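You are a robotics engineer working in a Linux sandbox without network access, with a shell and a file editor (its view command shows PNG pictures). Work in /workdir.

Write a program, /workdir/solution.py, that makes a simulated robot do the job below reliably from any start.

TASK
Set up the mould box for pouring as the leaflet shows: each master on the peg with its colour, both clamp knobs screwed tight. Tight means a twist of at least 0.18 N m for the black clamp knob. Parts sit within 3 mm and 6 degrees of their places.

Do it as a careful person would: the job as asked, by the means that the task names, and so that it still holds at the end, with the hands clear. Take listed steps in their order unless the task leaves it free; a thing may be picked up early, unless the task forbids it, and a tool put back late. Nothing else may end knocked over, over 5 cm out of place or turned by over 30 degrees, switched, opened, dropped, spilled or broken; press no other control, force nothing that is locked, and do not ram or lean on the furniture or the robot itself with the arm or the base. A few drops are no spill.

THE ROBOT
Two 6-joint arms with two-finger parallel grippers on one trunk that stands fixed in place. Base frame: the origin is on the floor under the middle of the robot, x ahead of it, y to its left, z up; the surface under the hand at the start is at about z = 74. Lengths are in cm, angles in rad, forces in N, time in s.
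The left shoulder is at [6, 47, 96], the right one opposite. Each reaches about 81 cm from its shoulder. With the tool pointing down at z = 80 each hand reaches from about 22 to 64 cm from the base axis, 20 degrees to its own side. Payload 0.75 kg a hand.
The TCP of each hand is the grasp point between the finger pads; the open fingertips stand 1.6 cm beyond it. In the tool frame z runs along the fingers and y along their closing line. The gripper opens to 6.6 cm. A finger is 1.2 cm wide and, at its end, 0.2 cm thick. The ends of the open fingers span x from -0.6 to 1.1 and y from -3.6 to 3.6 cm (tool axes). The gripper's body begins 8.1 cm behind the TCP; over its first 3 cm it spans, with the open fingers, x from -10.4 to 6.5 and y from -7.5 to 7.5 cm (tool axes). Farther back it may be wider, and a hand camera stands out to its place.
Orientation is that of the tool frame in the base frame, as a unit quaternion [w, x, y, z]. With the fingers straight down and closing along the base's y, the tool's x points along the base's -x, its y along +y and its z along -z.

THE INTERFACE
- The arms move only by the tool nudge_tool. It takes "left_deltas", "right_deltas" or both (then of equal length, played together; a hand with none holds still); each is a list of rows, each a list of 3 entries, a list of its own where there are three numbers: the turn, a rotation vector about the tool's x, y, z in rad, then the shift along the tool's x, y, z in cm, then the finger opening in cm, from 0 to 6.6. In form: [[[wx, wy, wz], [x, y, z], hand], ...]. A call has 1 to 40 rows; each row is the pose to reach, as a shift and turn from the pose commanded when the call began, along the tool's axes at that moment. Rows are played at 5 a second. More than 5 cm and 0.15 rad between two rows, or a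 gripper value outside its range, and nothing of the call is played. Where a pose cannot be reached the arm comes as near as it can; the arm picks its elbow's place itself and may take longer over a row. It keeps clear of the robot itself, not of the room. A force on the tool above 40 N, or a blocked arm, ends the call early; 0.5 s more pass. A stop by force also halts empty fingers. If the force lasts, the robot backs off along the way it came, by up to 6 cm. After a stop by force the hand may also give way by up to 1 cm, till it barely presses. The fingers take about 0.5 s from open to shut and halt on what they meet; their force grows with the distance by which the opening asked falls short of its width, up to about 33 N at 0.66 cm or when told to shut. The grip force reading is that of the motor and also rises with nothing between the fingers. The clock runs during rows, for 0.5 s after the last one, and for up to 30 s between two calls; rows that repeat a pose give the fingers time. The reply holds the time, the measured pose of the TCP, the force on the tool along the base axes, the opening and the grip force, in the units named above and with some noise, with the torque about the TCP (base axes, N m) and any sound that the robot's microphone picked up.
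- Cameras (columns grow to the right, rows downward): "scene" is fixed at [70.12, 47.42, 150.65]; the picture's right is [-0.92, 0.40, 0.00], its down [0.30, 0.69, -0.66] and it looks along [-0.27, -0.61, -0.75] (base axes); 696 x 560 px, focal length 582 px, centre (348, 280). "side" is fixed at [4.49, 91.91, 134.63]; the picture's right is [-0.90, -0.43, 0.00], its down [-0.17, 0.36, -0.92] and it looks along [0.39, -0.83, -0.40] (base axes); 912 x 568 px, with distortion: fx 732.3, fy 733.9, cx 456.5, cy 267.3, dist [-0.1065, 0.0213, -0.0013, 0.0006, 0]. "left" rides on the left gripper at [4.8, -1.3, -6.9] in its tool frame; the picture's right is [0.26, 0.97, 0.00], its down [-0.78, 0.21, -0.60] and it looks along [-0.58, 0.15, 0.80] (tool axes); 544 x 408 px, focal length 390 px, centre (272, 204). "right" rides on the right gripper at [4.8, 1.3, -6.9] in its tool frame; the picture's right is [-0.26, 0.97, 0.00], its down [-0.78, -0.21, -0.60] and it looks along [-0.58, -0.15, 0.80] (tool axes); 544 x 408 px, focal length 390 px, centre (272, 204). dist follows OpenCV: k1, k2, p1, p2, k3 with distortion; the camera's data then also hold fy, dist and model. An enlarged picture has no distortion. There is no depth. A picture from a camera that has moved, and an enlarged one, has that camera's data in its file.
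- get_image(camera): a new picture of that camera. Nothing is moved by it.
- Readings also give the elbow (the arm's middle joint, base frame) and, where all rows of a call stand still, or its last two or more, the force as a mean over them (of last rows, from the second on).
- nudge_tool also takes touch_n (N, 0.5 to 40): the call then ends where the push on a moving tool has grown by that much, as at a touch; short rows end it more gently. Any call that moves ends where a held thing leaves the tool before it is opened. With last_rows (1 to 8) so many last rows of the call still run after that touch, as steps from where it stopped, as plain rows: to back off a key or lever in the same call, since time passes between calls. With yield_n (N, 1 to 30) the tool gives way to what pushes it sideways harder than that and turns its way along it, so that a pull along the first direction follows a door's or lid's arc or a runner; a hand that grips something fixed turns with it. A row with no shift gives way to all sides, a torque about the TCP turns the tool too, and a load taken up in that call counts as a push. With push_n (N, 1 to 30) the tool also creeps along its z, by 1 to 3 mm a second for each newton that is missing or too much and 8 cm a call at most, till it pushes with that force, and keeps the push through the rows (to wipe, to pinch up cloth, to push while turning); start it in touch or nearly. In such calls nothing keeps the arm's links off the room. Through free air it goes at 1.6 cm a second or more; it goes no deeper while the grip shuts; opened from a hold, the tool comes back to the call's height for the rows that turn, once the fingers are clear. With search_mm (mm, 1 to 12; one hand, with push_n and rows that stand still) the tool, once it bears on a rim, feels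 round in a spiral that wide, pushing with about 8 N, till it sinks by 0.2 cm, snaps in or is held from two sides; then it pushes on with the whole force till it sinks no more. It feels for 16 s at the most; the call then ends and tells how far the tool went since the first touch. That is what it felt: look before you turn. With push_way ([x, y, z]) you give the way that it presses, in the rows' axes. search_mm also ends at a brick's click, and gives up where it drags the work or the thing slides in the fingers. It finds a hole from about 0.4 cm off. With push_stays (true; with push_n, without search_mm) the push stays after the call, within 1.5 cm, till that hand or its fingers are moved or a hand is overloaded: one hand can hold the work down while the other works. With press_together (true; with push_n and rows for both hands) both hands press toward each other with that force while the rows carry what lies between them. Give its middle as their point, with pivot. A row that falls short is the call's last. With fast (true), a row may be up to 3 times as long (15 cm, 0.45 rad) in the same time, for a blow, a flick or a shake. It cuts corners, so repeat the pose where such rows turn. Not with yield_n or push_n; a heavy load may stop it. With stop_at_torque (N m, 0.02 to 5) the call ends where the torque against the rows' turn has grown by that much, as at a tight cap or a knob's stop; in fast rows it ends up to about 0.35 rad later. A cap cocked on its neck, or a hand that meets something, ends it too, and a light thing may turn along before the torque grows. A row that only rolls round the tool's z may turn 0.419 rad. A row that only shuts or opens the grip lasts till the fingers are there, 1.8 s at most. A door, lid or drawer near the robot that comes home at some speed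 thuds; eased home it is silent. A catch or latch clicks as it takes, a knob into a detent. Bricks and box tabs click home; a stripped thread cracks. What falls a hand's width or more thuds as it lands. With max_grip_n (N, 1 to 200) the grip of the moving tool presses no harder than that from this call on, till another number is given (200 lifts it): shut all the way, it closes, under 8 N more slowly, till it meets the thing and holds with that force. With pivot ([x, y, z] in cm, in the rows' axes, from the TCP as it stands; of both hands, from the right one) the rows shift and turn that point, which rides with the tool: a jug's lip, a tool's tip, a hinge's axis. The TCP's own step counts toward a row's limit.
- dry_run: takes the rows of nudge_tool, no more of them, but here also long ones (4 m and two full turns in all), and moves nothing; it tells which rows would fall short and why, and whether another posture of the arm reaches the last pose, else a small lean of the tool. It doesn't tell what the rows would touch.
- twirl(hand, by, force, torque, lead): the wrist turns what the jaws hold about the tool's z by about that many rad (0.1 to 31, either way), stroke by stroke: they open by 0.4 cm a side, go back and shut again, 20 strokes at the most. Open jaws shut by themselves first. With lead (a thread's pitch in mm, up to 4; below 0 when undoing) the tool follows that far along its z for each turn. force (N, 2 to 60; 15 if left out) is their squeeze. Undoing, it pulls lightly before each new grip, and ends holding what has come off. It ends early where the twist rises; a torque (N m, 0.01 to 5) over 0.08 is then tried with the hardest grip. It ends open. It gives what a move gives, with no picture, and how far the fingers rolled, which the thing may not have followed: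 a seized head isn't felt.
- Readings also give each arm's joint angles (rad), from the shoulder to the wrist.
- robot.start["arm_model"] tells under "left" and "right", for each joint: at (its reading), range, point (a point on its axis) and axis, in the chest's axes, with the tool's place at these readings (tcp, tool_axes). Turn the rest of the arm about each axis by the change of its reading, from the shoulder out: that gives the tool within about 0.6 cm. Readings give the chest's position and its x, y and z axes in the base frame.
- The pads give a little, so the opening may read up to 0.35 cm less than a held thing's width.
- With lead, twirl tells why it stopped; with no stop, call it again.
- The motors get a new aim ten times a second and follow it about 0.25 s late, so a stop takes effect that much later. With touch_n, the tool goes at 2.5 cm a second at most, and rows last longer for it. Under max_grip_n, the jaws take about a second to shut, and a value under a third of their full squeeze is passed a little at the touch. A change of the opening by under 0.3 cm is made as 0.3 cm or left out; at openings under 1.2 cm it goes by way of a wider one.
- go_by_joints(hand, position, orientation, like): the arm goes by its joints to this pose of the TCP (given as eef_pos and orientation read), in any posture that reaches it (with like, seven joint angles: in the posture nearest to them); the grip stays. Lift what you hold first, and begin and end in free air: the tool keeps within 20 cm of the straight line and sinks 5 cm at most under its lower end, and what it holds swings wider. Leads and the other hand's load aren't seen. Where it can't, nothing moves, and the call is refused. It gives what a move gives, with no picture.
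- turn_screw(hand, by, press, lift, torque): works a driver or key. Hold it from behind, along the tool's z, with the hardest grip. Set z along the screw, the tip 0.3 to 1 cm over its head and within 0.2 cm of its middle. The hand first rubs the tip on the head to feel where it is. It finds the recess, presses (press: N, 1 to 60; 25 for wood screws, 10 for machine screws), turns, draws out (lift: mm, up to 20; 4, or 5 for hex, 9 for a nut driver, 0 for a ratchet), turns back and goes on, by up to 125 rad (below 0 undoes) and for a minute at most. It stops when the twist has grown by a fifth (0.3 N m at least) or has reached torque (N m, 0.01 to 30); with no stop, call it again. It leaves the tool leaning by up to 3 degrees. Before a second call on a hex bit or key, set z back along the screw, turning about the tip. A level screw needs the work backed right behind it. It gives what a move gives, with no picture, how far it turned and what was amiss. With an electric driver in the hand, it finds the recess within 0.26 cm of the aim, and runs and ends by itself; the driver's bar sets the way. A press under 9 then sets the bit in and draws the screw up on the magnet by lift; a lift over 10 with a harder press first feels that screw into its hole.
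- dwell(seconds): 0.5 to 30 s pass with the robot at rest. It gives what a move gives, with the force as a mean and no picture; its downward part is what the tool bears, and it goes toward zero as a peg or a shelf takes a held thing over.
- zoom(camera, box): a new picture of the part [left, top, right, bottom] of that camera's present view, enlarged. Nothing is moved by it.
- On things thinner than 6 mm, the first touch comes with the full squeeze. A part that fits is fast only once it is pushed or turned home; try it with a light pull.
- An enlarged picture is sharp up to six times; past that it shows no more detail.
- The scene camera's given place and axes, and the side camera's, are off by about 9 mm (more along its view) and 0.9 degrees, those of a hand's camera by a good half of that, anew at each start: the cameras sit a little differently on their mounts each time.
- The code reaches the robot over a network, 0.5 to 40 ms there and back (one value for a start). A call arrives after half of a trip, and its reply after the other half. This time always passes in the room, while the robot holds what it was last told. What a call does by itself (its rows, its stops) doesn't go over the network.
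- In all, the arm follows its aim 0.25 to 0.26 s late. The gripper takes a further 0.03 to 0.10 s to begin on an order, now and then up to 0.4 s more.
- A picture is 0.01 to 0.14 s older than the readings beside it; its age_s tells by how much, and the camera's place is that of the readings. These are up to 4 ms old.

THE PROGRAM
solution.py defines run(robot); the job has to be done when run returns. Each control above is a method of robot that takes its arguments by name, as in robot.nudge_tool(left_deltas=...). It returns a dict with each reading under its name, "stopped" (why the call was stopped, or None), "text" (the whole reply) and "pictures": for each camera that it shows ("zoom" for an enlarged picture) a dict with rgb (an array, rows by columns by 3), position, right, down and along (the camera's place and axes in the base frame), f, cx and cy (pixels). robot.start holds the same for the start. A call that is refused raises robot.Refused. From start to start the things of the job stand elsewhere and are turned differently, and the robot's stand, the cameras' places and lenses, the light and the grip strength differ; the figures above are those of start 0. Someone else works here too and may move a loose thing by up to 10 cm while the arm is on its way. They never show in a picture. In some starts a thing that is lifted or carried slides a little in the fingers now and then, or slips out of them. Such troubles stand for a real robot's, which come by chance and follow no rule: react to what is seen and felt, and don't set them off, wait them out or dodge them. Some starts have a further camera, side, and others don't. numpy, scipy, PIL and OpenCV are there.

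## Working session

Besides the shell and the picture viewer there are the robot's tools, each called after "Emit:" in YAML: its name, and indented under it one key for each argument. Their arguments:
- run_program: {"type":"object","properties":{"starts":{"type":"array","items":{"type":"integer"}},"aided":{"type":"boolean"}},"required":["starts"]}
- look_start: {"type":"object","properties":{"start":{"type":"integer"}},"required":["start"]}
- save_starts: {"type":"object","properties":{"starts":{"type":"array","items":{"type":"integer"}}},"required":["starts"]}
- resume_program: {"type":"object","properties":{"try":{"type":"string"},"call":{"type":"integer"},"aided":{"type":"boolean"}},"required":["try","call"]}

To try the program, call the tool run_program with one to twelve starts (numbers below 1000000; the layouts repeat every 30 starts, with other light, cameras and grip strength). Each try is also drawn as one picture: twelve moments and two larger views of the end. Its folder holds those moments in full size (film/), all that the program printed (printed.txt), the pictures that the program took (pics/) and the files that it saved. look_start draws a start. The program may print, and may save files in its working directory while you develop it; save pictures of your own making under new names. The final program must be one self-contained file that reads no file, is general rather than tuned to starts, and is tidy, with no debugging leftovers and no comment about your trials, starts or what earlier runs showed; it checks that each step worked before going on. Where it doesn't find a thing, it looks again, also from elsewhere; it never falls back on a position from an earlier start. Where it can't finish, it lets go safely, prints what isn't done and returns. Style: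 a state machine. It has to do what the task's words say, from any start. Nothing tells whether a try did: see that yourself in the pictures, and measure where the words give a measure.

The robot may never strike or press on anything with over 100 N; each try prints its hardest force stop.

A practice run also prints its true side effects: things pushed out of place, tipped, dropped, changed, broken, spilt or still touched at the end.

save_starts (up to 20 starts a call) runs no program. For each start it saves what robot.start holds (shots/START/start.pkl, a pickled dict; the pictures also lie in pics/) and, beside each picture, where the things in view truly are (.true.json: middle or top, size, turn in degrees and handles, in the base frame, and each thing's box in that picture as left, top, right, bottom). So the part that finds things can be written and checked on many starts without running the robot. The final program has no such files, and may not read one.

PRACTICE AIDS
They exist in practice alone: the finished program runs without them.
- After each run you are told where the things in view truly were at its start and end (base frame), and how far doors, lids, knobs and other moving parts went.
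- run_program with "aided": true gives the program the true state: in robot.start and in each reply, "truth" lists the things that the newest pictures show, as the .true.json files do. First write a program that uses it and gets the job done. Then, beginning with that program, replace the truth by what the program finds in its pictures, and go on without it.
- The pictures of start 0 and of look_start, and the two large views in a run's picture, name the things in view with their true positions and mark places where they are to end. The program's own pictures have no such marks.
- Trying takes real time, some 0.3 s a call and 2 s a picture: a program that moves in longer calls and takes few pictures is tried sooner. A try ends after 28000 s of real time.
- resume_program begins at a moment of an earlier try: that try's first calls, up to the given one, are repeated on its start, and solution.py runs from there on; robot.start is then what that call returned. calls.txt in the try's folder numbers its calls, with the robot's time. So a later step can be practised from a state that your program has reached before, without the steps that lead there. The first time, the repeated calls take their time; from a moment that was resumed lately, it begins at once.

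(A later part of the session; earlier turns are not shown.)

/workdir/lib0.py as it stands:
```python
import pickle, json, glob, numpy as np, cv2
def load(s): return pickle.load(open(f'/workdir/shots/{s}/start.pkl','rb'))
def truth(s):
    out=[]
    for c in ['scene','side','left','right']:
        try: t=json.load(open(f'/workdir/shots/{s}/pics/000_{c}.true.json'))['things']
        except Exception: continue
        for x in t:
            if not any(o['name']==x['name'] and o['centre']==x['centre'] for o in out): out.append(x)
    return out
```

View /workdir/pics/m3.png

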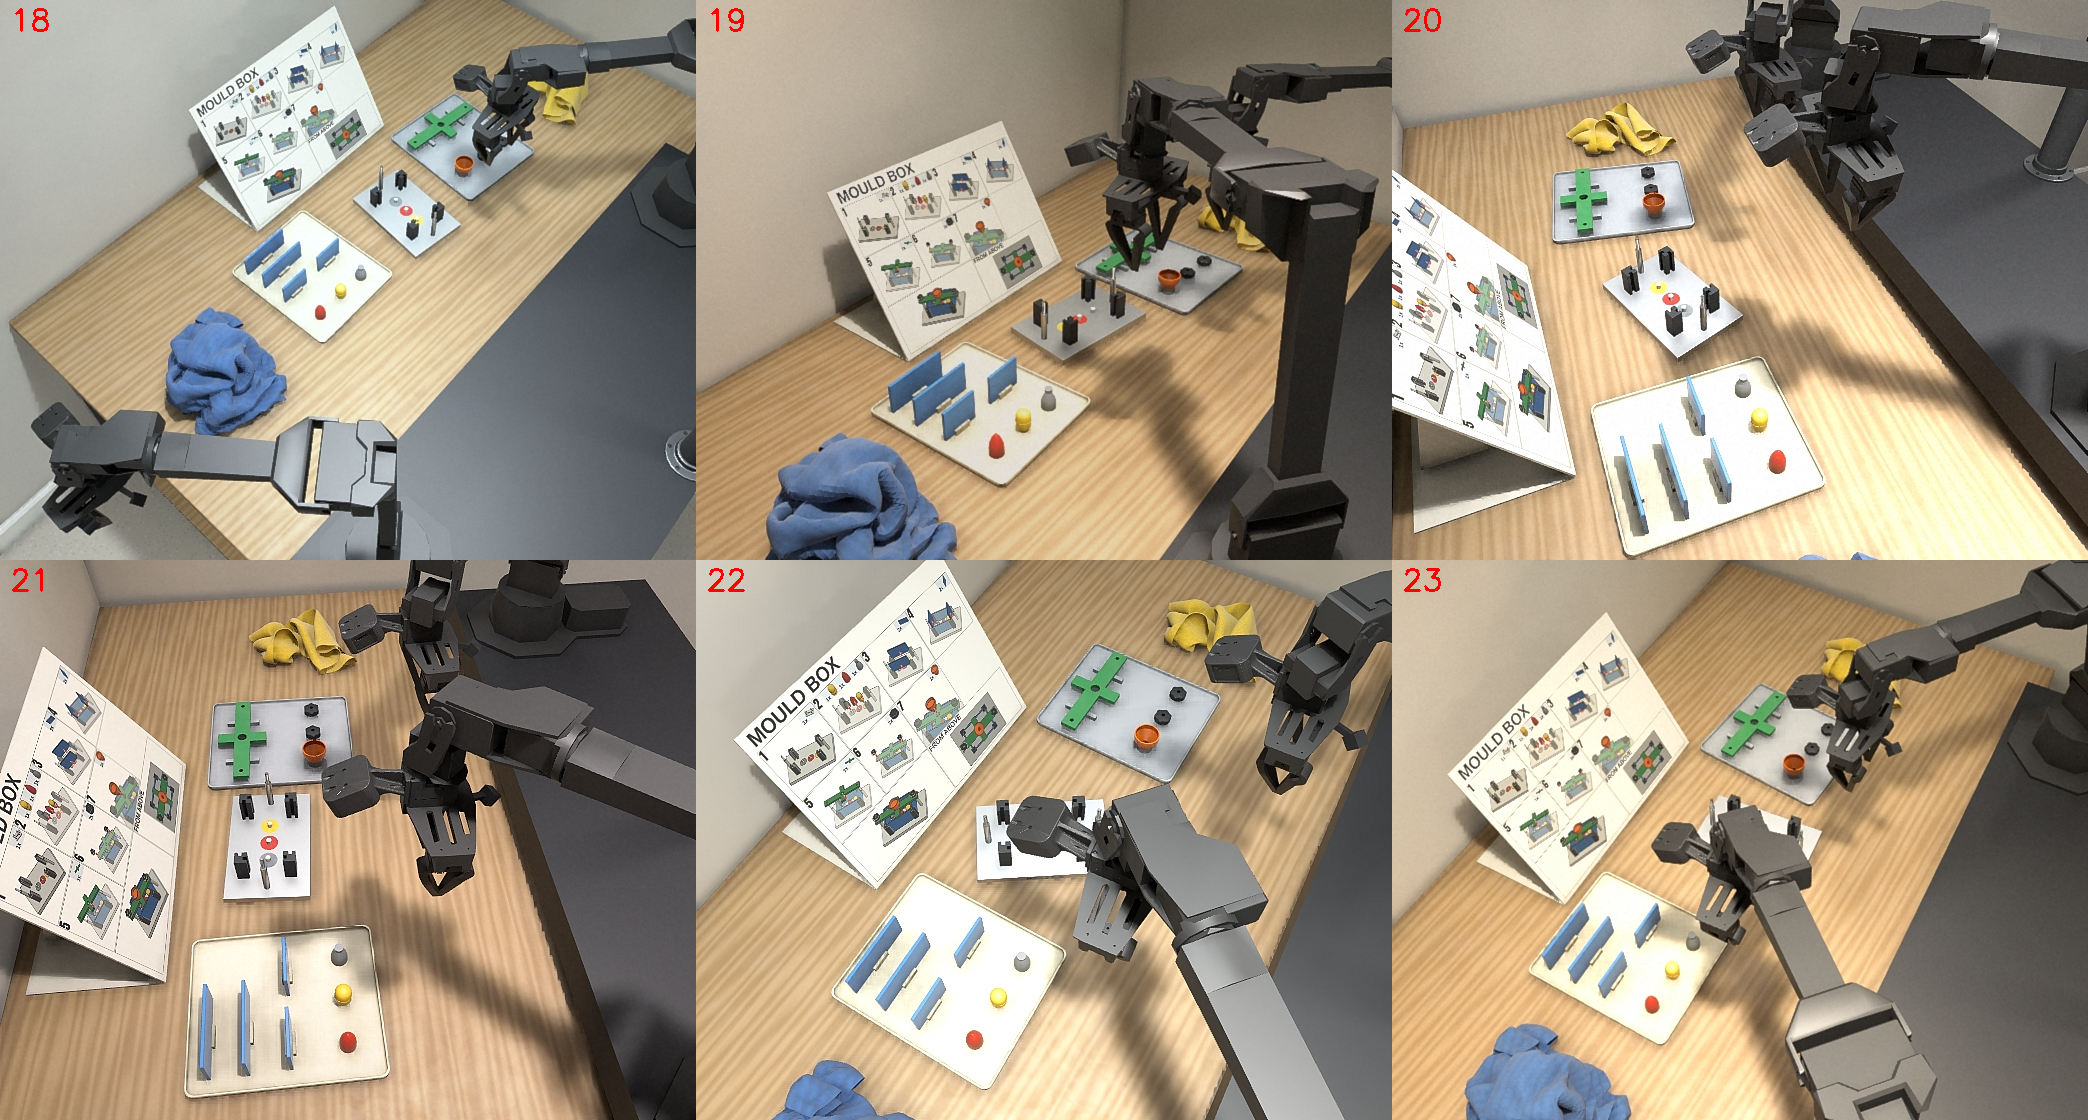

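```bash
cd /workdir; python3 -c "
from lib0 import *
for s in range(30):
    d=load(s)
    print(s,d['left_eef_pos'],d['left_orientation'],d['left_joint angles'],'|',d['right_eef_pos'],d['right_orientation'], d['pictures']['left']['f'], d['pictures']['right']['f'], 'dist' in d['pictures']['scene'])
"
cat > solution.py <<'E'
import numpy as np, cv2, time
from scipy.spatial.transform import Rotation as Rot
def q2R(q): return Rot.from_quat([q[1],q[2],q[3],q[0]]).as_matrix()
def run(robot):
    s=robot.start
    def show(tag,r):
        print(tag, r['time'], r['right_eef_pos'], r['right_orientation'], r['right_force'], r['right_gripper_width'], r['stopped'], list(r.get('pictures',{})))
    show('start',s)
    t=time.time()
    r=robot.nudge_tool(right_deltas=[[[0,0,0],[-2.5*i,0,2*i],6.6] for i in range(1,6)])
    print(r['text']); print(r.keys()); print(time.time()-t)
    show('a',r)
    t=time.time()
    r=robot.dwell(seconds=1); show('dwell',r); print(time.time()-t); print(r['text'])
    r=robot.dry_run(right_deltas=[[[0,0,0],[-4*i,0,3*i],6.6] for i in range(1,7)])
    print(r['text']); print(r.keys())
    t=time.time()
    r=robot.get_image(camera='right'); print(r['text'], r.keys()); print(time.time()-t)
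    t=time.time()
    r=robot.zoom(camera='right',box=[136,102,408,306]); print(r['text'], r.keys()); print(time.time()-t)
    print({k:(v.shape if k=='rgb' else v) for k,v in r['pictures']['zoom'].items()})
    r=robot.zoom(camera='right',box=[136,102,236,306]); 
    print({k:(v.shape if k=='rgb' else v) for k,v in r['pictures']['zoom'].items()})
    r=robot.zoom(camera='right',box=[0,0,544,408]); 
    print({k:(v.shape if k=='rgb' else v) for k,v in r['pictures']['zoom'].items()})
    r=robot.zoom(camera='right',box=[100.5,100.25,200.5,175.25]); 
    print({k:(v.shape if k=='rgb' else v) for k,v in r['pictures']['zoom'].items()})
    for w in [4,2.5,0.5,0]:
        r=robot.nudge_tool(right_deltas=[[[0,0,0],[0,0,0],w]]); show('w',r)
E
```

```text
0 [34.41, 7.76, 99.73] [-0.004, 0.003, 1.0, 0.007] [0.944, 0.464, 0.0, 1.121, -0.002, 1.573, 0.939] | [30.13, -18.52, 107.37] [-0.004, -0.002, 1.0, -0.006] 390.4 390.4 False
1 [37.44, 18.29, 99.45] [-0.005, 0.001, 1.0, 0.006] [0.74, 0.251, 0.0, 1.459, -0.002, 1.449, 0.738] | [36.62, -19.95, 102.79] [-0.005, -0.003, 1.0, -0.004] 390.4 390.4 False
2 [28.12, 6.56, 105.5] [-0.004, 0.002, 1.0, 0.006] [1.07, 0.38, 0.0, 1.061, 0.002, 1.716, 1.066] | [40.46, -26.44, 101.27] [-0.006, -0.002, 1.0, -0.004] 390.4 390.4 False
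3 [37.83, 17.64, 100.5] [-0.006, 0.001, 1.0, 0.006] [0.745, 0.272, 0.0, 1.395, 0.0, 1.494, 0.744] | [34.13, -8.91, 102.3] [-0.004, -0.002, 1.0, -0.007] 390.4 390.4 False
4 [32.68, 13.4, 103.71] [-0.005, 0.001, 1.0, 0.007] [0.901, 0.251, 0.0, 1.314, 0.0, 1.592, 0.897] | [27.77, -7.84, 105.31] [-0.004, -0.003, 1.0, -0.005] 390.4 390.4 False
5 [34.17, 24.07, 107.75] [-0.006, 0.002, 1.0, 0.004] [0.684, 0.024, 0.0, 1.484, 0.002, 1.649, 0.679] | [27.25, -9.46, 106.91] [-0.004, -0.003, 1.0, -0.007] 390.4 390.4 False
6 [33.62, 10.74, 103.48] [-0.004, 0.002, 1.0, 0.006] [0.92, 0.353, 0.0, 1.175, 0.0, 1.63, 0.916] | [30.86, -17.24, 108.48] [-0.004, -0.002, 1.0, -0.006] 390.4 390.4 False
7 [32.41, 14.12, 102.96] [-0.004, 0.002, 1.0, 0.006] [0.895, 0.225, 0.0, 1.379, 0.0, 1.553, 0.89] | [32.28, -14.26, 104.95] [-0.004, -0.003, 1.0, -0.006] 390.4 390.4 False
8 [36.38, 20.43, 100.53] [-0.006, 0.001, 1.0, 0.004] [0.717, 0.169, 0.0, 1.538, 0.002, 1.449, 0.714] | [32.93, -12.67, 100.74] [-0.004, -0.002, 1.0, -0.006] 390.4 390.4 False
9 [27.1, 10.07, 107.91] [-0.004, 0.001, 1.0, 0.007] [1.052, 0.25, 0.0, 1.176, 0.0, 1.731, 1.049] | [35.96, -21.05, 105.06] [-0.007, -0.002, 1.0, -0.004] 390.4 390.4 False
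10 [33.87, 9.72, 104.45] [-0.005, 0.002, 1.0, 0.005] [0.929, 0.394, 0.0, 1.075, 0.002, 1.688, 0.923] | [36.87, -19.52, 101.61] [-0.006, -0.003, 1.0, -0.004] 390.4 390.4 False
11 [44.15, 27.76, 100.27] [-0.006, 0.001, 1.0, 0.005] [0.468, 0.251, 0.0, 1.431, -0.002, 1.475, 0.464] | [28.35, -5.13, 103.92] [-0.003, -0.003, 1.0, -0.008] 390.4 390.4 False
12 [36.49, 20.3, 102.82] [-0.006, 0.002, 1.0, 0.006] [0.719, 0.169, 0.0, 1.463, 0.0, 1.529, 0.716] | [33.54, -10.56, 100.09] [-0.007, -0.002, 1.0, -0.006] 390.4 390.4 False
13 [31.36, 16.25, 104.94] [-0.005, 0.002, 1.0, 0.005] [0.881, 0.143, 0.0, 1.426, 0.002, 1.588, 0.876] | [38.95, -14.7, 97.96] [-0.006, -0.002, 1.0, -0.005] 390.4 390.4 False
14 [32.15, 14.58, 104.17] [-0.006, 0.001, 1.0, 0.005] [0.892, 0.208, 0.0, 1.363, 0.002, 1.587, 0.888] | [27.16, -9.66, 105.71] [-0.004, -0.003, 1.0, -0.005] 390.4 390.4 False
15 [31.89, 15.17, 101.48] [-0.004, 0.002, 1.0, 0.006] [0.888, 0.19, 0.0, 1.477, 0.0, 1.491, 0.883] | [27.51, -8.35, 104.54] [-0.005, -0.003, 1.0, -0.007] 390.4 390.4 False
16 [31.94, 15.01, 104.08] [-0.005, 0.001, 1.0, 0.006] [0.888, 0.19, 0.0, 1.391, 0.002, 1.578, 0.885] | [31.72, -15.56, 103.3] [-0.004, -0.002, 1.0, -0.005] 390.4 390.4 False
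17 [32.51, 13.83, 100.81] [-0.004, 0.001, 1.0, 0.006] [0.897, 0.239, 0.0, 1.429, 0.0, 1.489, 0.894] | [27.6, -8.29, 106.77] [-0.004, -0.002, 1.0, -0.007] 390.4 390.4 False
18 [35.38, 68.21, 103.95] [-0.013, -0.002, 1.0, -0.007] [-0.625, 0.031, 0.0, 1.602, -0.003, 1.538, -0.621] | [36.3, -20.58, 101.11] [-0.006, -0.001, 1.0, -0.005] 390.4 390.4 False
19 [35.84, 21.47, 103.68] [-0.005, 0.002, 1.0, 0.005] [0.709, 0.122, 0.0, 1.494, 0.0, 1.539, 0.705] | [34.96, -4.13, 99.18] [-0.004, -0.003, 1.0, -0.007] 390.4 390.4 False
20 [36.64, 20.02, 104.17] [-0.005, 0.001, 1.0, 0.004] [0.723, 0.176, 0.0, 1.407, 0.002, 1.574, 0.719] | [34.49, -7.13, 100.37] [-0.004, -0.003, 1.0, -0.006] 390.4 390.4 False
21 [37.51, 18.2, 101.14] [-0.006, 0.002, 1.0, 0.004] [0.74, 0.246, 0.0, 1.41, 0.002, 1.501, 0.735] | [33.71, -10.24, 99.26] [-0.005, -0.003, 1.0, -0.006] 390.4 390.4 False
22 [36.59, 20.16, 103.19] [-0.005, 0.001, 1.0, 0.006] [0.721, 0.175, 0.0, 1.442, -0.002, 1.543, 0.719] | [28.23, -5.71, 104.34] [-0.003, -0.003, 1.0, -0.008] 390.4 390.4 False
23 [36.74, 19.74, 99.09] [-0.006, 0.001, 1.0, 0.004] [0.724, 0.202, 0.0, 1.541, 0.002, 1.414, 0.723] | [33.61, -10.46, 100.15] [-0.005, -0.003, 1.0, -0.007] 390.4 390.4 False
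24 [31.01, 73.14, 99.76] [-0.011, -0.001, 1.0, -0.01] [-0.806, 0.045, 0.0, 1.724, -0.003, 1.4, -0.805] | [27.86, -7.59, 106.67] [-0.004, -0.003, 1.0, -0.006] 390.4 390.4 False
25 [36.8, 19.74, 103.05] [-0.005, 0.002, 1.0, 0.005] [0.724, 0.187, 0.0, 1.429, 0.0, 1.541, 0.721] | [32.0, -14.98, 105.09] [-0.004, -0.002, 1.0, -0.006] 390.4 390.4 False
26 [36.05, 28.8, 104.59] [-0.005, 0.002, 1.0, 0.004] [0.546, -0.017, 0.0, 1.639, -0.002, 1.532, 0.541] | [28.35, -5.34, 106.42] [-0.004, -0.002, 1.0, -0.008] 390.4 390.4 False
27 [32.52, 13.76, 101.54] [-0.004, 0.002, 1.0, 0.007] [0.897, 0.241, 0.0, 1.403, 0.0, 1.513, 0.894] | [33.47, -10.98, 99.14] [-0.005, -0.002, 1.0, -0.007] 390.4 390.4 False
28 [30.78, 17.36, 108.42] [-0.005, 0.002, 1.0, 0.005] [0.874, 0.106, 0.0, 1.356, 0.002, 1.693, 0.871] | [27.1, -10.06, 107.58] [-0.003, -0.002, 1.0, -0.008] 390.4 390.4 False
29 [36.09, 21.02, 102.99] [-0.006, 0.001, 1.0, 0.005] [0.712, 0.141, 0.0, 1.492, 0.0, 1.524, 0.709] | [32.24, -14.31, 102.17] [-0.005, -0.002, 1.0, -0.007] 390.4 390.4 False
```

Emit:
run_program:
  starts: [2]
  aided: true

```text
start 2: the program ran to its end; ended at 7 s after 12 calls; force stops 0; side effects: none; picture: runs/004_start2/film.png
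truly, at the start (base frame, cm): mould box base middle [48.6, -13.5, 78.4], turned -166.0 degrees; grey nozzle master middle [48.0, 5.8, 76.1], turned -90.0 degrees; red nose master middle [48.0, 18.2, 76.2], turned -90.0 degrees; yellow tank master middle [48.0, 12.0, 76.2], turned -90.0 degrees; long mould wall middle [66.0, 15.5, 77.0], turned -90.0 degrees; short mould wall middle [55.5, 17.5, 77.0], turned -90.0 degrees; long mould wall middle [61.0, 15.5, 77.0], turned -90.0 degrees; short mould wall middle [55.5, 7.5, 77.0], turned -90.0 degrees; green clamp cross middle [61.0, -42.8, 75.7], turned -89.0 degrees; orange pouring cup middle [48.0, -37.0, 76.3], turned -89.0 degrees; black clamp knob middle [48.0, -43.8, 75.2], turned -89.0 degrees; black clamp knob middle [48.1, -50.0, 75.2], turned -89.0 degrees; grey mould tray middle [54.0, -42.9, 74.8], turned -89.0 degrees; cream mould tray middle [56.0, 12.0, 74.7], turned -90.0 degrees
truly, at the end (base frame, cm): mould box base middle [48.6, -13.5, 78.4], turned -166.0 degrees; grey nozzle master middle [48.0, 5.8, 76.1], turned -90.0 degrees; red nose master middle [48.0, 18.2, 76.2], turned -90.0 degrees; yellow tank master middle [48.0, 12.0, 76.2], turned -90.0 degrees; long mould wall middle [66.0, 15.5, 77.0], turned -90.0 degrees; short mould wall middle [55.5, 17.5, 77.0], turned -90.0 degrees; long mould wall middle [61.0, 15.5, 77.0], turned -90.0 degrees; short mould wall middle [55.5, 7.5, 77.0], turned -90.0 degrees; green clamp cross middle [61.0, -42.8, 75.7], turned -89.0 degrees; orange pouring cup middle [48.0, -37.0, 76.3], turned -89.0 degrees; black clamp knob middle [48.0, -43.8, 75.2], turned -89.0 degrees; black clamp knob middle [48.1, -50.0, 75.2], turned -89.0 degrees;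 grey mould tray middle [54.0, -42.9, 74.8], turned -89.0 degrees; mould leaflet middle [82.7, -9.5, 87.3], turned -90.0 degrees; cream mould tray middle [56.0, 12.0, 74.7], turned -90.0 degrees; yellow duster middle [49.3, -67.6, 75.6], its own corners [[53.8, -64.3, 74.1], [60.3, -73.0, 74.1], [39.9, -63.6, 74.5], [38.1, -60.3, 75.1]], 24% lying open
ft_ft_torque: [-0.11, -0.02, 0.0]
left_gripper_width: 6.6
left_gripper_force: 0.0
left_joint angles: [1.07, 0.38, 0.0, 1.059, 0.002, 1.719, 1.066]
left_elbow: [13.99, 32.4, 121.6]
right_eef_pos: [52.49, -26.31, 91.23]
right_orientation: [-0.008, 0.0, 1.0, -0.003]
right_force: [-4.9, -1.8, -0.3]
right_mean force: [-4.88, -2.11, -0.41]
right_ft_torque: [0.04, -0.04, 0.03]
right_gripper_width: 6.6
right_gripper_force: 0.1
right_joint angles: [0.419, 0.6, 0.0, 1.18, 0.0, 1.379, 0.417]
right_elbow: [25.97, -38.09, 117.4]
chest position: [0.0, 0.01, 96.0]
chest axes: [[1.0, 0.0, 0.0], [0.0, 1.0, 0.0], [0.0, 0.0, 1.0]]
right hand would fall short: row 3, 4, 5, 6 (row 3: joint 2 at its end (1 is at the shoulder); short by 3.3 cm and 0.0 rad; no clear posture reaches the last pose from here)
dict_keys(['stopped', 'text', 'right hand would fall short', 'truth', 'pictures'])
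taken dict_keys(['stopped', 'text', 'taken', 'truth', 'pictures'])
0.36130189895629883
2.00 times; it has an f, cx and cy of its own dict_keys(['stopped', 'text', '2.00 times; it has an f, cx and cy of its own', 'truth', 'pictures'])
0.2931952476501465
{'position': array([ 47.79, -25.09,  98.3 ]), 'right': array([ 0.2547,  0.9669, -0.0109]), 'down': array([ 0.7853, -0.2002,  0.586 ]), 'along': array([ 0.5644, -0.1578, -0.8103]), 'f': 780.9, 'cx': 272.0, 'cy': 204.0, 'age_s': 0.038, 'rgb': (408, 544, 3)}
{'position': array([ 47.79, -25.09,  98.3 ]), 'right': array([ 0.2547,  0.9669, -0.0109]), 'down': array([ 0.7853, -0.2002,  0.586 ]), 'along': array([ 0.5644, -0.1578, -0.8103]), 'f': 780.9, 'cx': 444.0, 'cy': 204.0, 'age_s': 0.024, 'rgb': (408, 544, 3)}
{'position': array([ 47.79, -25.09,  98.3 ]), 'right': array([ 0.2547,  0.9669, -0.0109]), 'down': array([ 0.7853, -0.2002,  0.586 ]), 'along': array([ 0.5644, -0.1578, -0.8103]), 'f': 390.4, 'cx': 272.0, 'cy': 204.0, 'age_s': 0.021, 'rgb': (408, 544, 3)}
{'position': array([ 47.79, -25.08,  98.3 ]), 'right': array([ 0.2547,  0.9669, -0.0109]), 'down': array([ 0.7852, -0.2002,  0.586 ]), 'along': array([ 0.5644, -0.1578, -0.8103]), 'f': 2124.0, 'cx': 933.0, 'cy': 564.7, 'age_s': 0.017, 'rgb': (408, 544, 3)}
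w 4.2 [52.52, -26.3, 91.19] [-0.008, 0.0, 1.0, -0.003] [-4.9, -2.2, -1.3] 4.0 None []
w 5.2 [52.52, -26.28, 91.25] [-0.007, 0.0, 1.0, -0.003] [-5.4, -2.4, -1.5] 2.5 None []
w 6.1 [52.55, -26.27, 91.22] [-0.007, 0.0, 1.0, -0.003] [-5.7, -1.9, 0.0] 0.6 None []
w 6.8 [52.56, -26.27, 91.22] [-0.007, 0.0, 1.0, -0.003] [-2.1, -0.9, 0.5] 0.0 None []
```

```bash
cd /workdir; head -40 runs/004_start2/printed.txt; ls runs/004_start2/pics; cat runs/004_start2/calls.txt
```

```text
start 0.0 [40.46, -26.44, 101.27] [-0.006, -0.002, 1.0, -0.004] [1.0, -0.6, 0.0] 6.6 None ['scene', 'right', 'left', 'side']
time: 1.6
left_eef_pos: [28.09, 6.6, 105.52]
left_orientation: [-0.004, 0.002, 1.0, 0.008]
left_force: [-2.2, 2.7, -1.2]
left_ft_torque: [-0.1, -0.05, 0.0]
left_gripper_width: 6.6
left_gripper_force: 0.2
left_joint angles: [1.07, 0.38, 0.0, 1.061, 0.002, 1.717, 1.066]
left_elbow: [13.99, 32.4, 121.6]
right_eef_pos: [52.39, -26.33, 91.19]
right_orientation: [-0.009, 0.0, 1.0, -0.003]
right_force: [-4.9, -2.3, -0.2]
right_ft_torque: [0.03, 0.01, -0.05]
right_gripper_width: 6.6
right_gripper_force: 0.0
right_joint angles: [0.419, 0.599, 0.0, 1.183, 0.0, 1.379, 0.417]
right_elbow: [25.91, -38.1, 117.4]
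right joints allow a turn about the tool's z of: [2.618, -3.316]
chest position: [0.0, 0.01, 96.0]
chest axes: [[1.0, 0.0, 0.0], [0.0, 1.0, 0.0], [0.0, 0.0, 1.0]]
dict_keys(['stopped', 'text', 'time', 'left_eef_pos', 'left_orientation', 'left_force', 'left_ft_torque', 'left_gripper_width', 'left_gripper_force', 'left_joint angles', 'left_elbow', 'right_eef_pos', 'right_orientation', 'right_force', 'right_ft_torque', 'right_gripper_width', 'right_gripper_force', 'right_joint angles', 'right_elbow', "right joints allow a turn about the tool's z of", 'chest position', 'chest axes', 'truth', 'pictures'])
0.8626031875610352
a 1.6 [52.39, -26.33, 91.19] [-0.009, 0.0, 1.0, -0.003] [-4.9, -2.3, -0.2] 6.6 None []
dwell 3.1 [52.49, -26.31, 91.23] [-0.008, 0.0, 1.0, -0.003] [-4.9, -1.8, -0.3] 6.6 None []
0.7150454521179199
time: 3.1
left_eef_pos: [28.1, 6.6, 105.53]
left_orientation: [-0.004, 0.002, 1.0, 0.008]
left_force: [-0.7, 1.9, -2.0]
left_mean force: [-1.54, 3.02, -1.94]
left_ft_torque: [-0.11, -0.02, 0.0]
left_gripper_width: 6.6
left_gripper_force: 0.0
left_joint angles: [1.07, 0.38, 0.0, 1.059, 0.002, 1.719, 1.066]
left_elbow: [13.99, 32.4, 121.6]
right_eef_pos: [52.49, -26.31, 91.23]
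right_orientation: [-0.008, 0.0, 1.0, -0.003]
right_force: [-4.9, -1.8, -0.3]
right_mean force: [-4.88, -2.11, -0.41]
000_left.json
000_left.png
000_right.json
000_right.png
000_scene.json
000_scene.png
000_side.json
000_side.png
004_right.json
004_right.png
005_zoom.json
005_zoom.png
006_zoom.json
006_zoom.png
007_zoom.json
007_zoom.png
008_zoom.json
008_zoom.png
1 1.6 s nudge_tool
2 3.1 s dwell
3 3.1 s dry_run
4 3.2 s get_image
5 3.2 s zoom
6 3.2 s zoom
7 3.2 s zoom
8 3.3 s zoom
9 4.2 s nudge_tool
10 5.2 s nudge_tool
11 6.1 s nudge_tool
12 6.8 s nudge_tool
```

```bash
mkdir -p /workdir/dev; cd /workdir; cat > dev/common.py <<'E'
import numpy as np, cv2, time, pickle
from scipy.spatial.transform import Rotation as Rot
np.set_printoptions(precision=2, suppress=True, linewidth=200)
def q2R(q): return Rot.from_quat([q[1],q[2],q[3],q[0]]).as_matrix()
def rv(R): return Rot.from_matrix(R).as_rotvec()
def Rv(v): return Rot.from_rotvec(v).as_matrix()
DOWN=np.diag([-1.,1,-1])
def down(yaw=0., pitch=0.):
    return Rv([0,0,yaw])@Rv([0,-pitch,0])@DOWN
class Arm:
    def __init__(s, robot, side):
        s.robot=robot; s.side=side; s.take(robot.start); s.cp=s.p.copy(); s.cR=s.R.copy(); s.w=6.6
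    def take(s,r):
        h=s.side; s.r=r
        s.p=np.array(r[h+'_eef_pos'],float); s.R=q2R(r[h+'_orientation']); s.F=np.array(r[h+'_force']); s.width=r[h+'_gripper_width']; s.q=np.array(r[h+'_joint angles'])
    def rows(s,rows,**kw):
        r=s.robot.nudge_tool(**{s.side+'_deltas':rows},**kw); s.take(r); return r
    def move(s,p=None,R=None,w=None,step=2.5,hold=0,astep=0.13,**kw):
        p=s.cp if p is None else np.array(p,float); R=s.cR if R is None else R; w=s.w if w is None else w
        d=s.cR.T@(p-s.cp); a=rv(s.cR.T@R)
        n=int(max(1,np.ceil(np.linalg.norm(d)/step),np.ceil(np.linalg.norm(a)/astep)))
        rows=[[list(a*i/n),list(d*i/n),w] for i in range(1,n+1)]
        rows+= [rows[-1]]*hold
        r=s.rows(rows,**kw); s.cp=p; s.cR=R; s.w=w
        return r
    def show(s,tag=''):
        print(f"{tag:10s} t={s.r['time']} cmd",s.cp,'p',s.p,'err',s.p-s.cp,'rot',np.degrees(rv(s.R@s.cR.T)),'F',s.F,'w',s.width,s.r[s.side+'_gripper_force'],s.r['stopped'])
LOG=[]
def snap(robot,cam,name,box=None,arm=None):
    r=robot.zoom(camera=cam,box=[float(b) for b in box]) if box is not None else robot.get_image(camera=cam)
    p=r['pictures']['zoom' if box is not None else cam]
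    p=dict(p); p['name']=name; p['cam']=cam; p['truth']=r.get('truth')
    if arm is not None: p['tp']=arm.p.copy(); p['tR']=arm.R.copy(); p['q']=arm.q.copy(); p['w']=arm.width
    pickle.dump(p,open(f'{name}.pkl','wb'))
    cv2.imwrite(name+'.png',p['rgb'][:,:,::-1])
    return p
def thing(r,name): return [t for t in r['truth'] if name in t['name']]
E
cat > dev/t1.py <<'E'
def run(robot):
    a=Arm(robot,'right')
    b=thing(robot.start,'base')[0]
    a.move([42,-30,88],down()); a.show('go')
    for k in range(3):
        a.take(robot.dwell(seconds=1)); a.show('dwell')
    for ax in range(3):
        for st,n in ((0.1,8),(-0.1,12),(0.5,2),(-0.5,2)):
            for i in range(n):
                d=np.zeros(3); d[ax]=st
                a.move(a.cp+d); a.show(f'ax{ax} {st}')
    a.move([42,-25,92],down()); a.show('go')
    snap(robot,'right','v0',arm=a)
    y=np.radians(b['yaw']); c=np.array(b['centre'])
    u=np.array([np.cos(y),np.sin(y),0])
    if u[0]>0:u=-u
    rod=c+8.3*u; rod[2]=88
    a.move(rod); a.show('above rod'); a.move(a.cp+rod-a.p); a.show('')
    snap(robot,'right','v1',arm=a)
    a.move(a.cp+[0,0,-9],step=1.5); a.show('down')
    snap(robot,'right','v2',arm=a)
    a.move(w=0,hold=3); a.show('grip')
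    snap(robot,'right','v3',arm=a)
    for i in range(8):
        r=a.move(a.cp+[-1,0,0],step=0.5); a.show('pull'); print(thing(r,'base'))
    snap(robot,'right','v4',arm=a)
    r=robot.get_image(camera='scene'); print(thing(r,'base'))
    a.move(w=5,hold=3); a.move(a.cp+[0,0,12]); a.show('up')
E
cat dev/common.py dev/t1.py > solution.py
```

```text
(no output)
```

Emit:
run_program:
  starts: [2]
  aided: true

```text
start 2: the program ran to its end; ended at 81 s after 97 calls; force stops 1, the hardest at 42 N; side effects: none; picture: runs/005_start2/film.png
truly, at the start (base frame, cm): mould box base middle [48.6, -13.5, 78.4], turned -166.0 degrees; grey nozzle master middle [48.0, 5.8, 76.1], turned -90.0 degrees; red nose master middle [48.0, 18.2, 76.2], turned -90.0 degrees; yellow tank master middle [48.0, 12.0, 76.2], turned -90.0 degrees; long mould wall middle [66.0, 15.5, 77.0], turned -90.0 degrees; short mould wall middle [55.5, 17.5, 77.0], turned -90.0 degrees; long mould wall middle [61.0, 15.5, 77.0], turned -90.0 degrees; short mould wall middle [55.5, 7.5, 77.0], turned -90.0 degrees; green clamp cross middle [61.0, -42.8, 75.7], turned -89.0 degrees; orange pouring cup middle [48.0, -37.0, 76.3], turned -89.0 degrees; black clamp knob middle [48.0, -43.8, 75.2], turned -89.0 degrees; black clamp knob middle [48.1, -50.0, 75.2], turned -89.0 degrees; grey mould tray middle [54.0, -42.9, 74.8], turned -89.0 degrees; cream mould tray middle [56.0, 12.0, 74.7], turned -90.0 degrees
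truly, at the end (base frame, cm): mould box base middle [40.3, -15.0, 78.4], turned -171.0 degrees; grey nozzle master middle [48.0, 5.8, 76.1], turned -90.0 degrees; red nose master middle [48.0, 18.2, 76.2], turned -90.0 degrees; yellow tank master middle [48.0, 12.0, 76.2], turned -90.0 degrees; long mould wall middle [66.0, 15.5, 77.0], turned -90.0 degrees; short mould wall middle [55.5, 17.5, 77.0], turned -90.0 degrees; long mould wall middle [61.0, 15.5, 77.0], turned -90.0 degrees; short mould wall middle [55.5, 7.5, 77.0], turned -90.0 degrees; green clamp cross middle [61.0, -42.8, 75.7], turned -89.0 degrees; orange pouring cup middle [48.0, -37.0, 76.3], turned -89.0 degrees; black clamp knob middle [48.0, -43.8, 75.2], turned -89.0 degrees; black clamp knob middle [48.1, -50.0, 75.2], turned -89.0 degrees; grey mould tray middle [54.0, -42.9, 74.8], turned -89.0 degrees; cream mould tray middle [56.0, 12.0, 74.7], turned -90.0 degrees
 0.7] w 0.0 21.2 None
[{'name': 'mould box base', 'centre': [48.2, -13.6, 78.4], 'size': [20.6, 13.2, 8.8], 'yaw': -166.0, 'tilt': 0, 'foot_top_z': [74.0, 82.8]}]
pull       t=66.9 cmd [ 38.64 -15.17  78.89] p [ 41.23 -15.86  80.23] err [ 2.59 -0.69  1.34] rot [ 1.26 -2.41 -1.37] F [11.2  5.3  1.4] w 0.0 21.4 None
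[{'name': 'mould box base', 'centre': [47.6, -13.7, 78.4], 'size': [20.6, 13.2, 8.8], 'yaw': -166.0, 'tilt': 0, 'foot_top_z': [74.0, 82.8]}]
pull       t=67.8 cmd [ 37.64 -15.17  78.89] p [ 40.38 -16.11  80.15] err [ 2.74 -0.94  1.26] rot [ 0.92 -2.29 -1.6 ] F [9.9 3.9 0. ] w 0.0 21.8 None
[{'name': 'mould box base', 'centre': [46.8, -14.0, 78.4], 'size': [20.6, 13.2, 8.8], 'yaw': -166.0, 'tilt': 0, 'foot_top_z': [74.0, 82.8]}]
pull       t=68.7 cmd [ 36.64 -15.17  78.89] p [ 39.46 -16.31  80.12] err [ 2.82 -1.14  1.23] rot [ 0.92 -2.29 -1.6 ] F [9.7 3.  1.2] w 0.0 20.9 None
[{'name': 'mould box base', 'centre': [45.9, -14.2, 78.4], 'size': [20.6, 13.2, 8.8], 'yaw': -166.0, 'tilt': 0, 'foot_top_z': [74.0, 82.8]}]
pull       t=69.7 cmd [ 35.64 -15.17  78.89] p [ 38.52 -16.45  80.05] err [ 2.88 -1.28  1.16] rot [ 0.92 -2.29 -1.72] F [9.4 1.6 0.5] w 0.0 21.8 None
[{'name': 'mould box base', 'centre': [44.9, -14.5, 78.4], 'size': [20.6, 13.2, 8.8], 'yaw': -167.0, 'tilt': 0, 'foot_top_z': [74.0, 82.8]}]
pull       t=70.6 cmd [ 34.64 -15.17  78.89] p [ 37.55 -16.47  80.02] err [ 2.91 -1.3   1.13] rot [ 0.8  -2.29 -1.83] F [10.6  1.2  1.9] w 0.0 21.6 None
[{'name': 'mould box base', 'centre': [44.0, -14.6, 78.4], 'size': [20.6, 13.2, 8.8], 'yaw': -168.0, 'tilt': 0, 'foot_top_z': [74.0, 82.8]}]
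pull       t=71.5 cmd [ 33.64 -15.17  78.89] p [ 36.57 -16.42  80.05] err [ 2.93 -1.25  1.16] rot [ 0.8  -2.29 -1.83] F [9.2 1.7 1. ] w 0.0 22.1 None
[{'name': 'mould box base', 'centre': [43.0, -14.7, 78.4], 'size': [20.6, 13.2, 8.8], 'yaw': -168.0, 'tilt': 0, 'foot_top_z': [74.0, 82.8]}]
pull       t=72.5 cmd [ 32.64 -15.17  78.89] p [ 35.64 -16.42  80.04] err [ 3.   -1.25  1.15] rot [ 0.92 -2.29 -1.72] F [9.4 1.2 2.1] w 0.0 21.8 None
[{'name': 'mould box base', 'centre': [42.1, -14.8, 78.4], 'size': [20.6, 13.2, 8.8], 'yaw': -169.0, 'tilt': 0, 'foot_top_z': [74.0, 82.8]}]
[{'name': 'mould box base', 'centre': [42.1, -14.8, 78.4], 'size': [20.6, 13.2, 8.8], 'yaw': -169.0, 'tilt': 0, 'foot_top_z': [74.0, 82.8]}]
up         t=80.6 cmd [ 32.64 -15.17  90.89] p [ 33.47 -15.73  91.22] err [ 0.83 -0.56  0.33] rot [-0.46 -1.03 -0.23] F [ 0.7  0.5 -2.3] w 5.04 0.1 None
```

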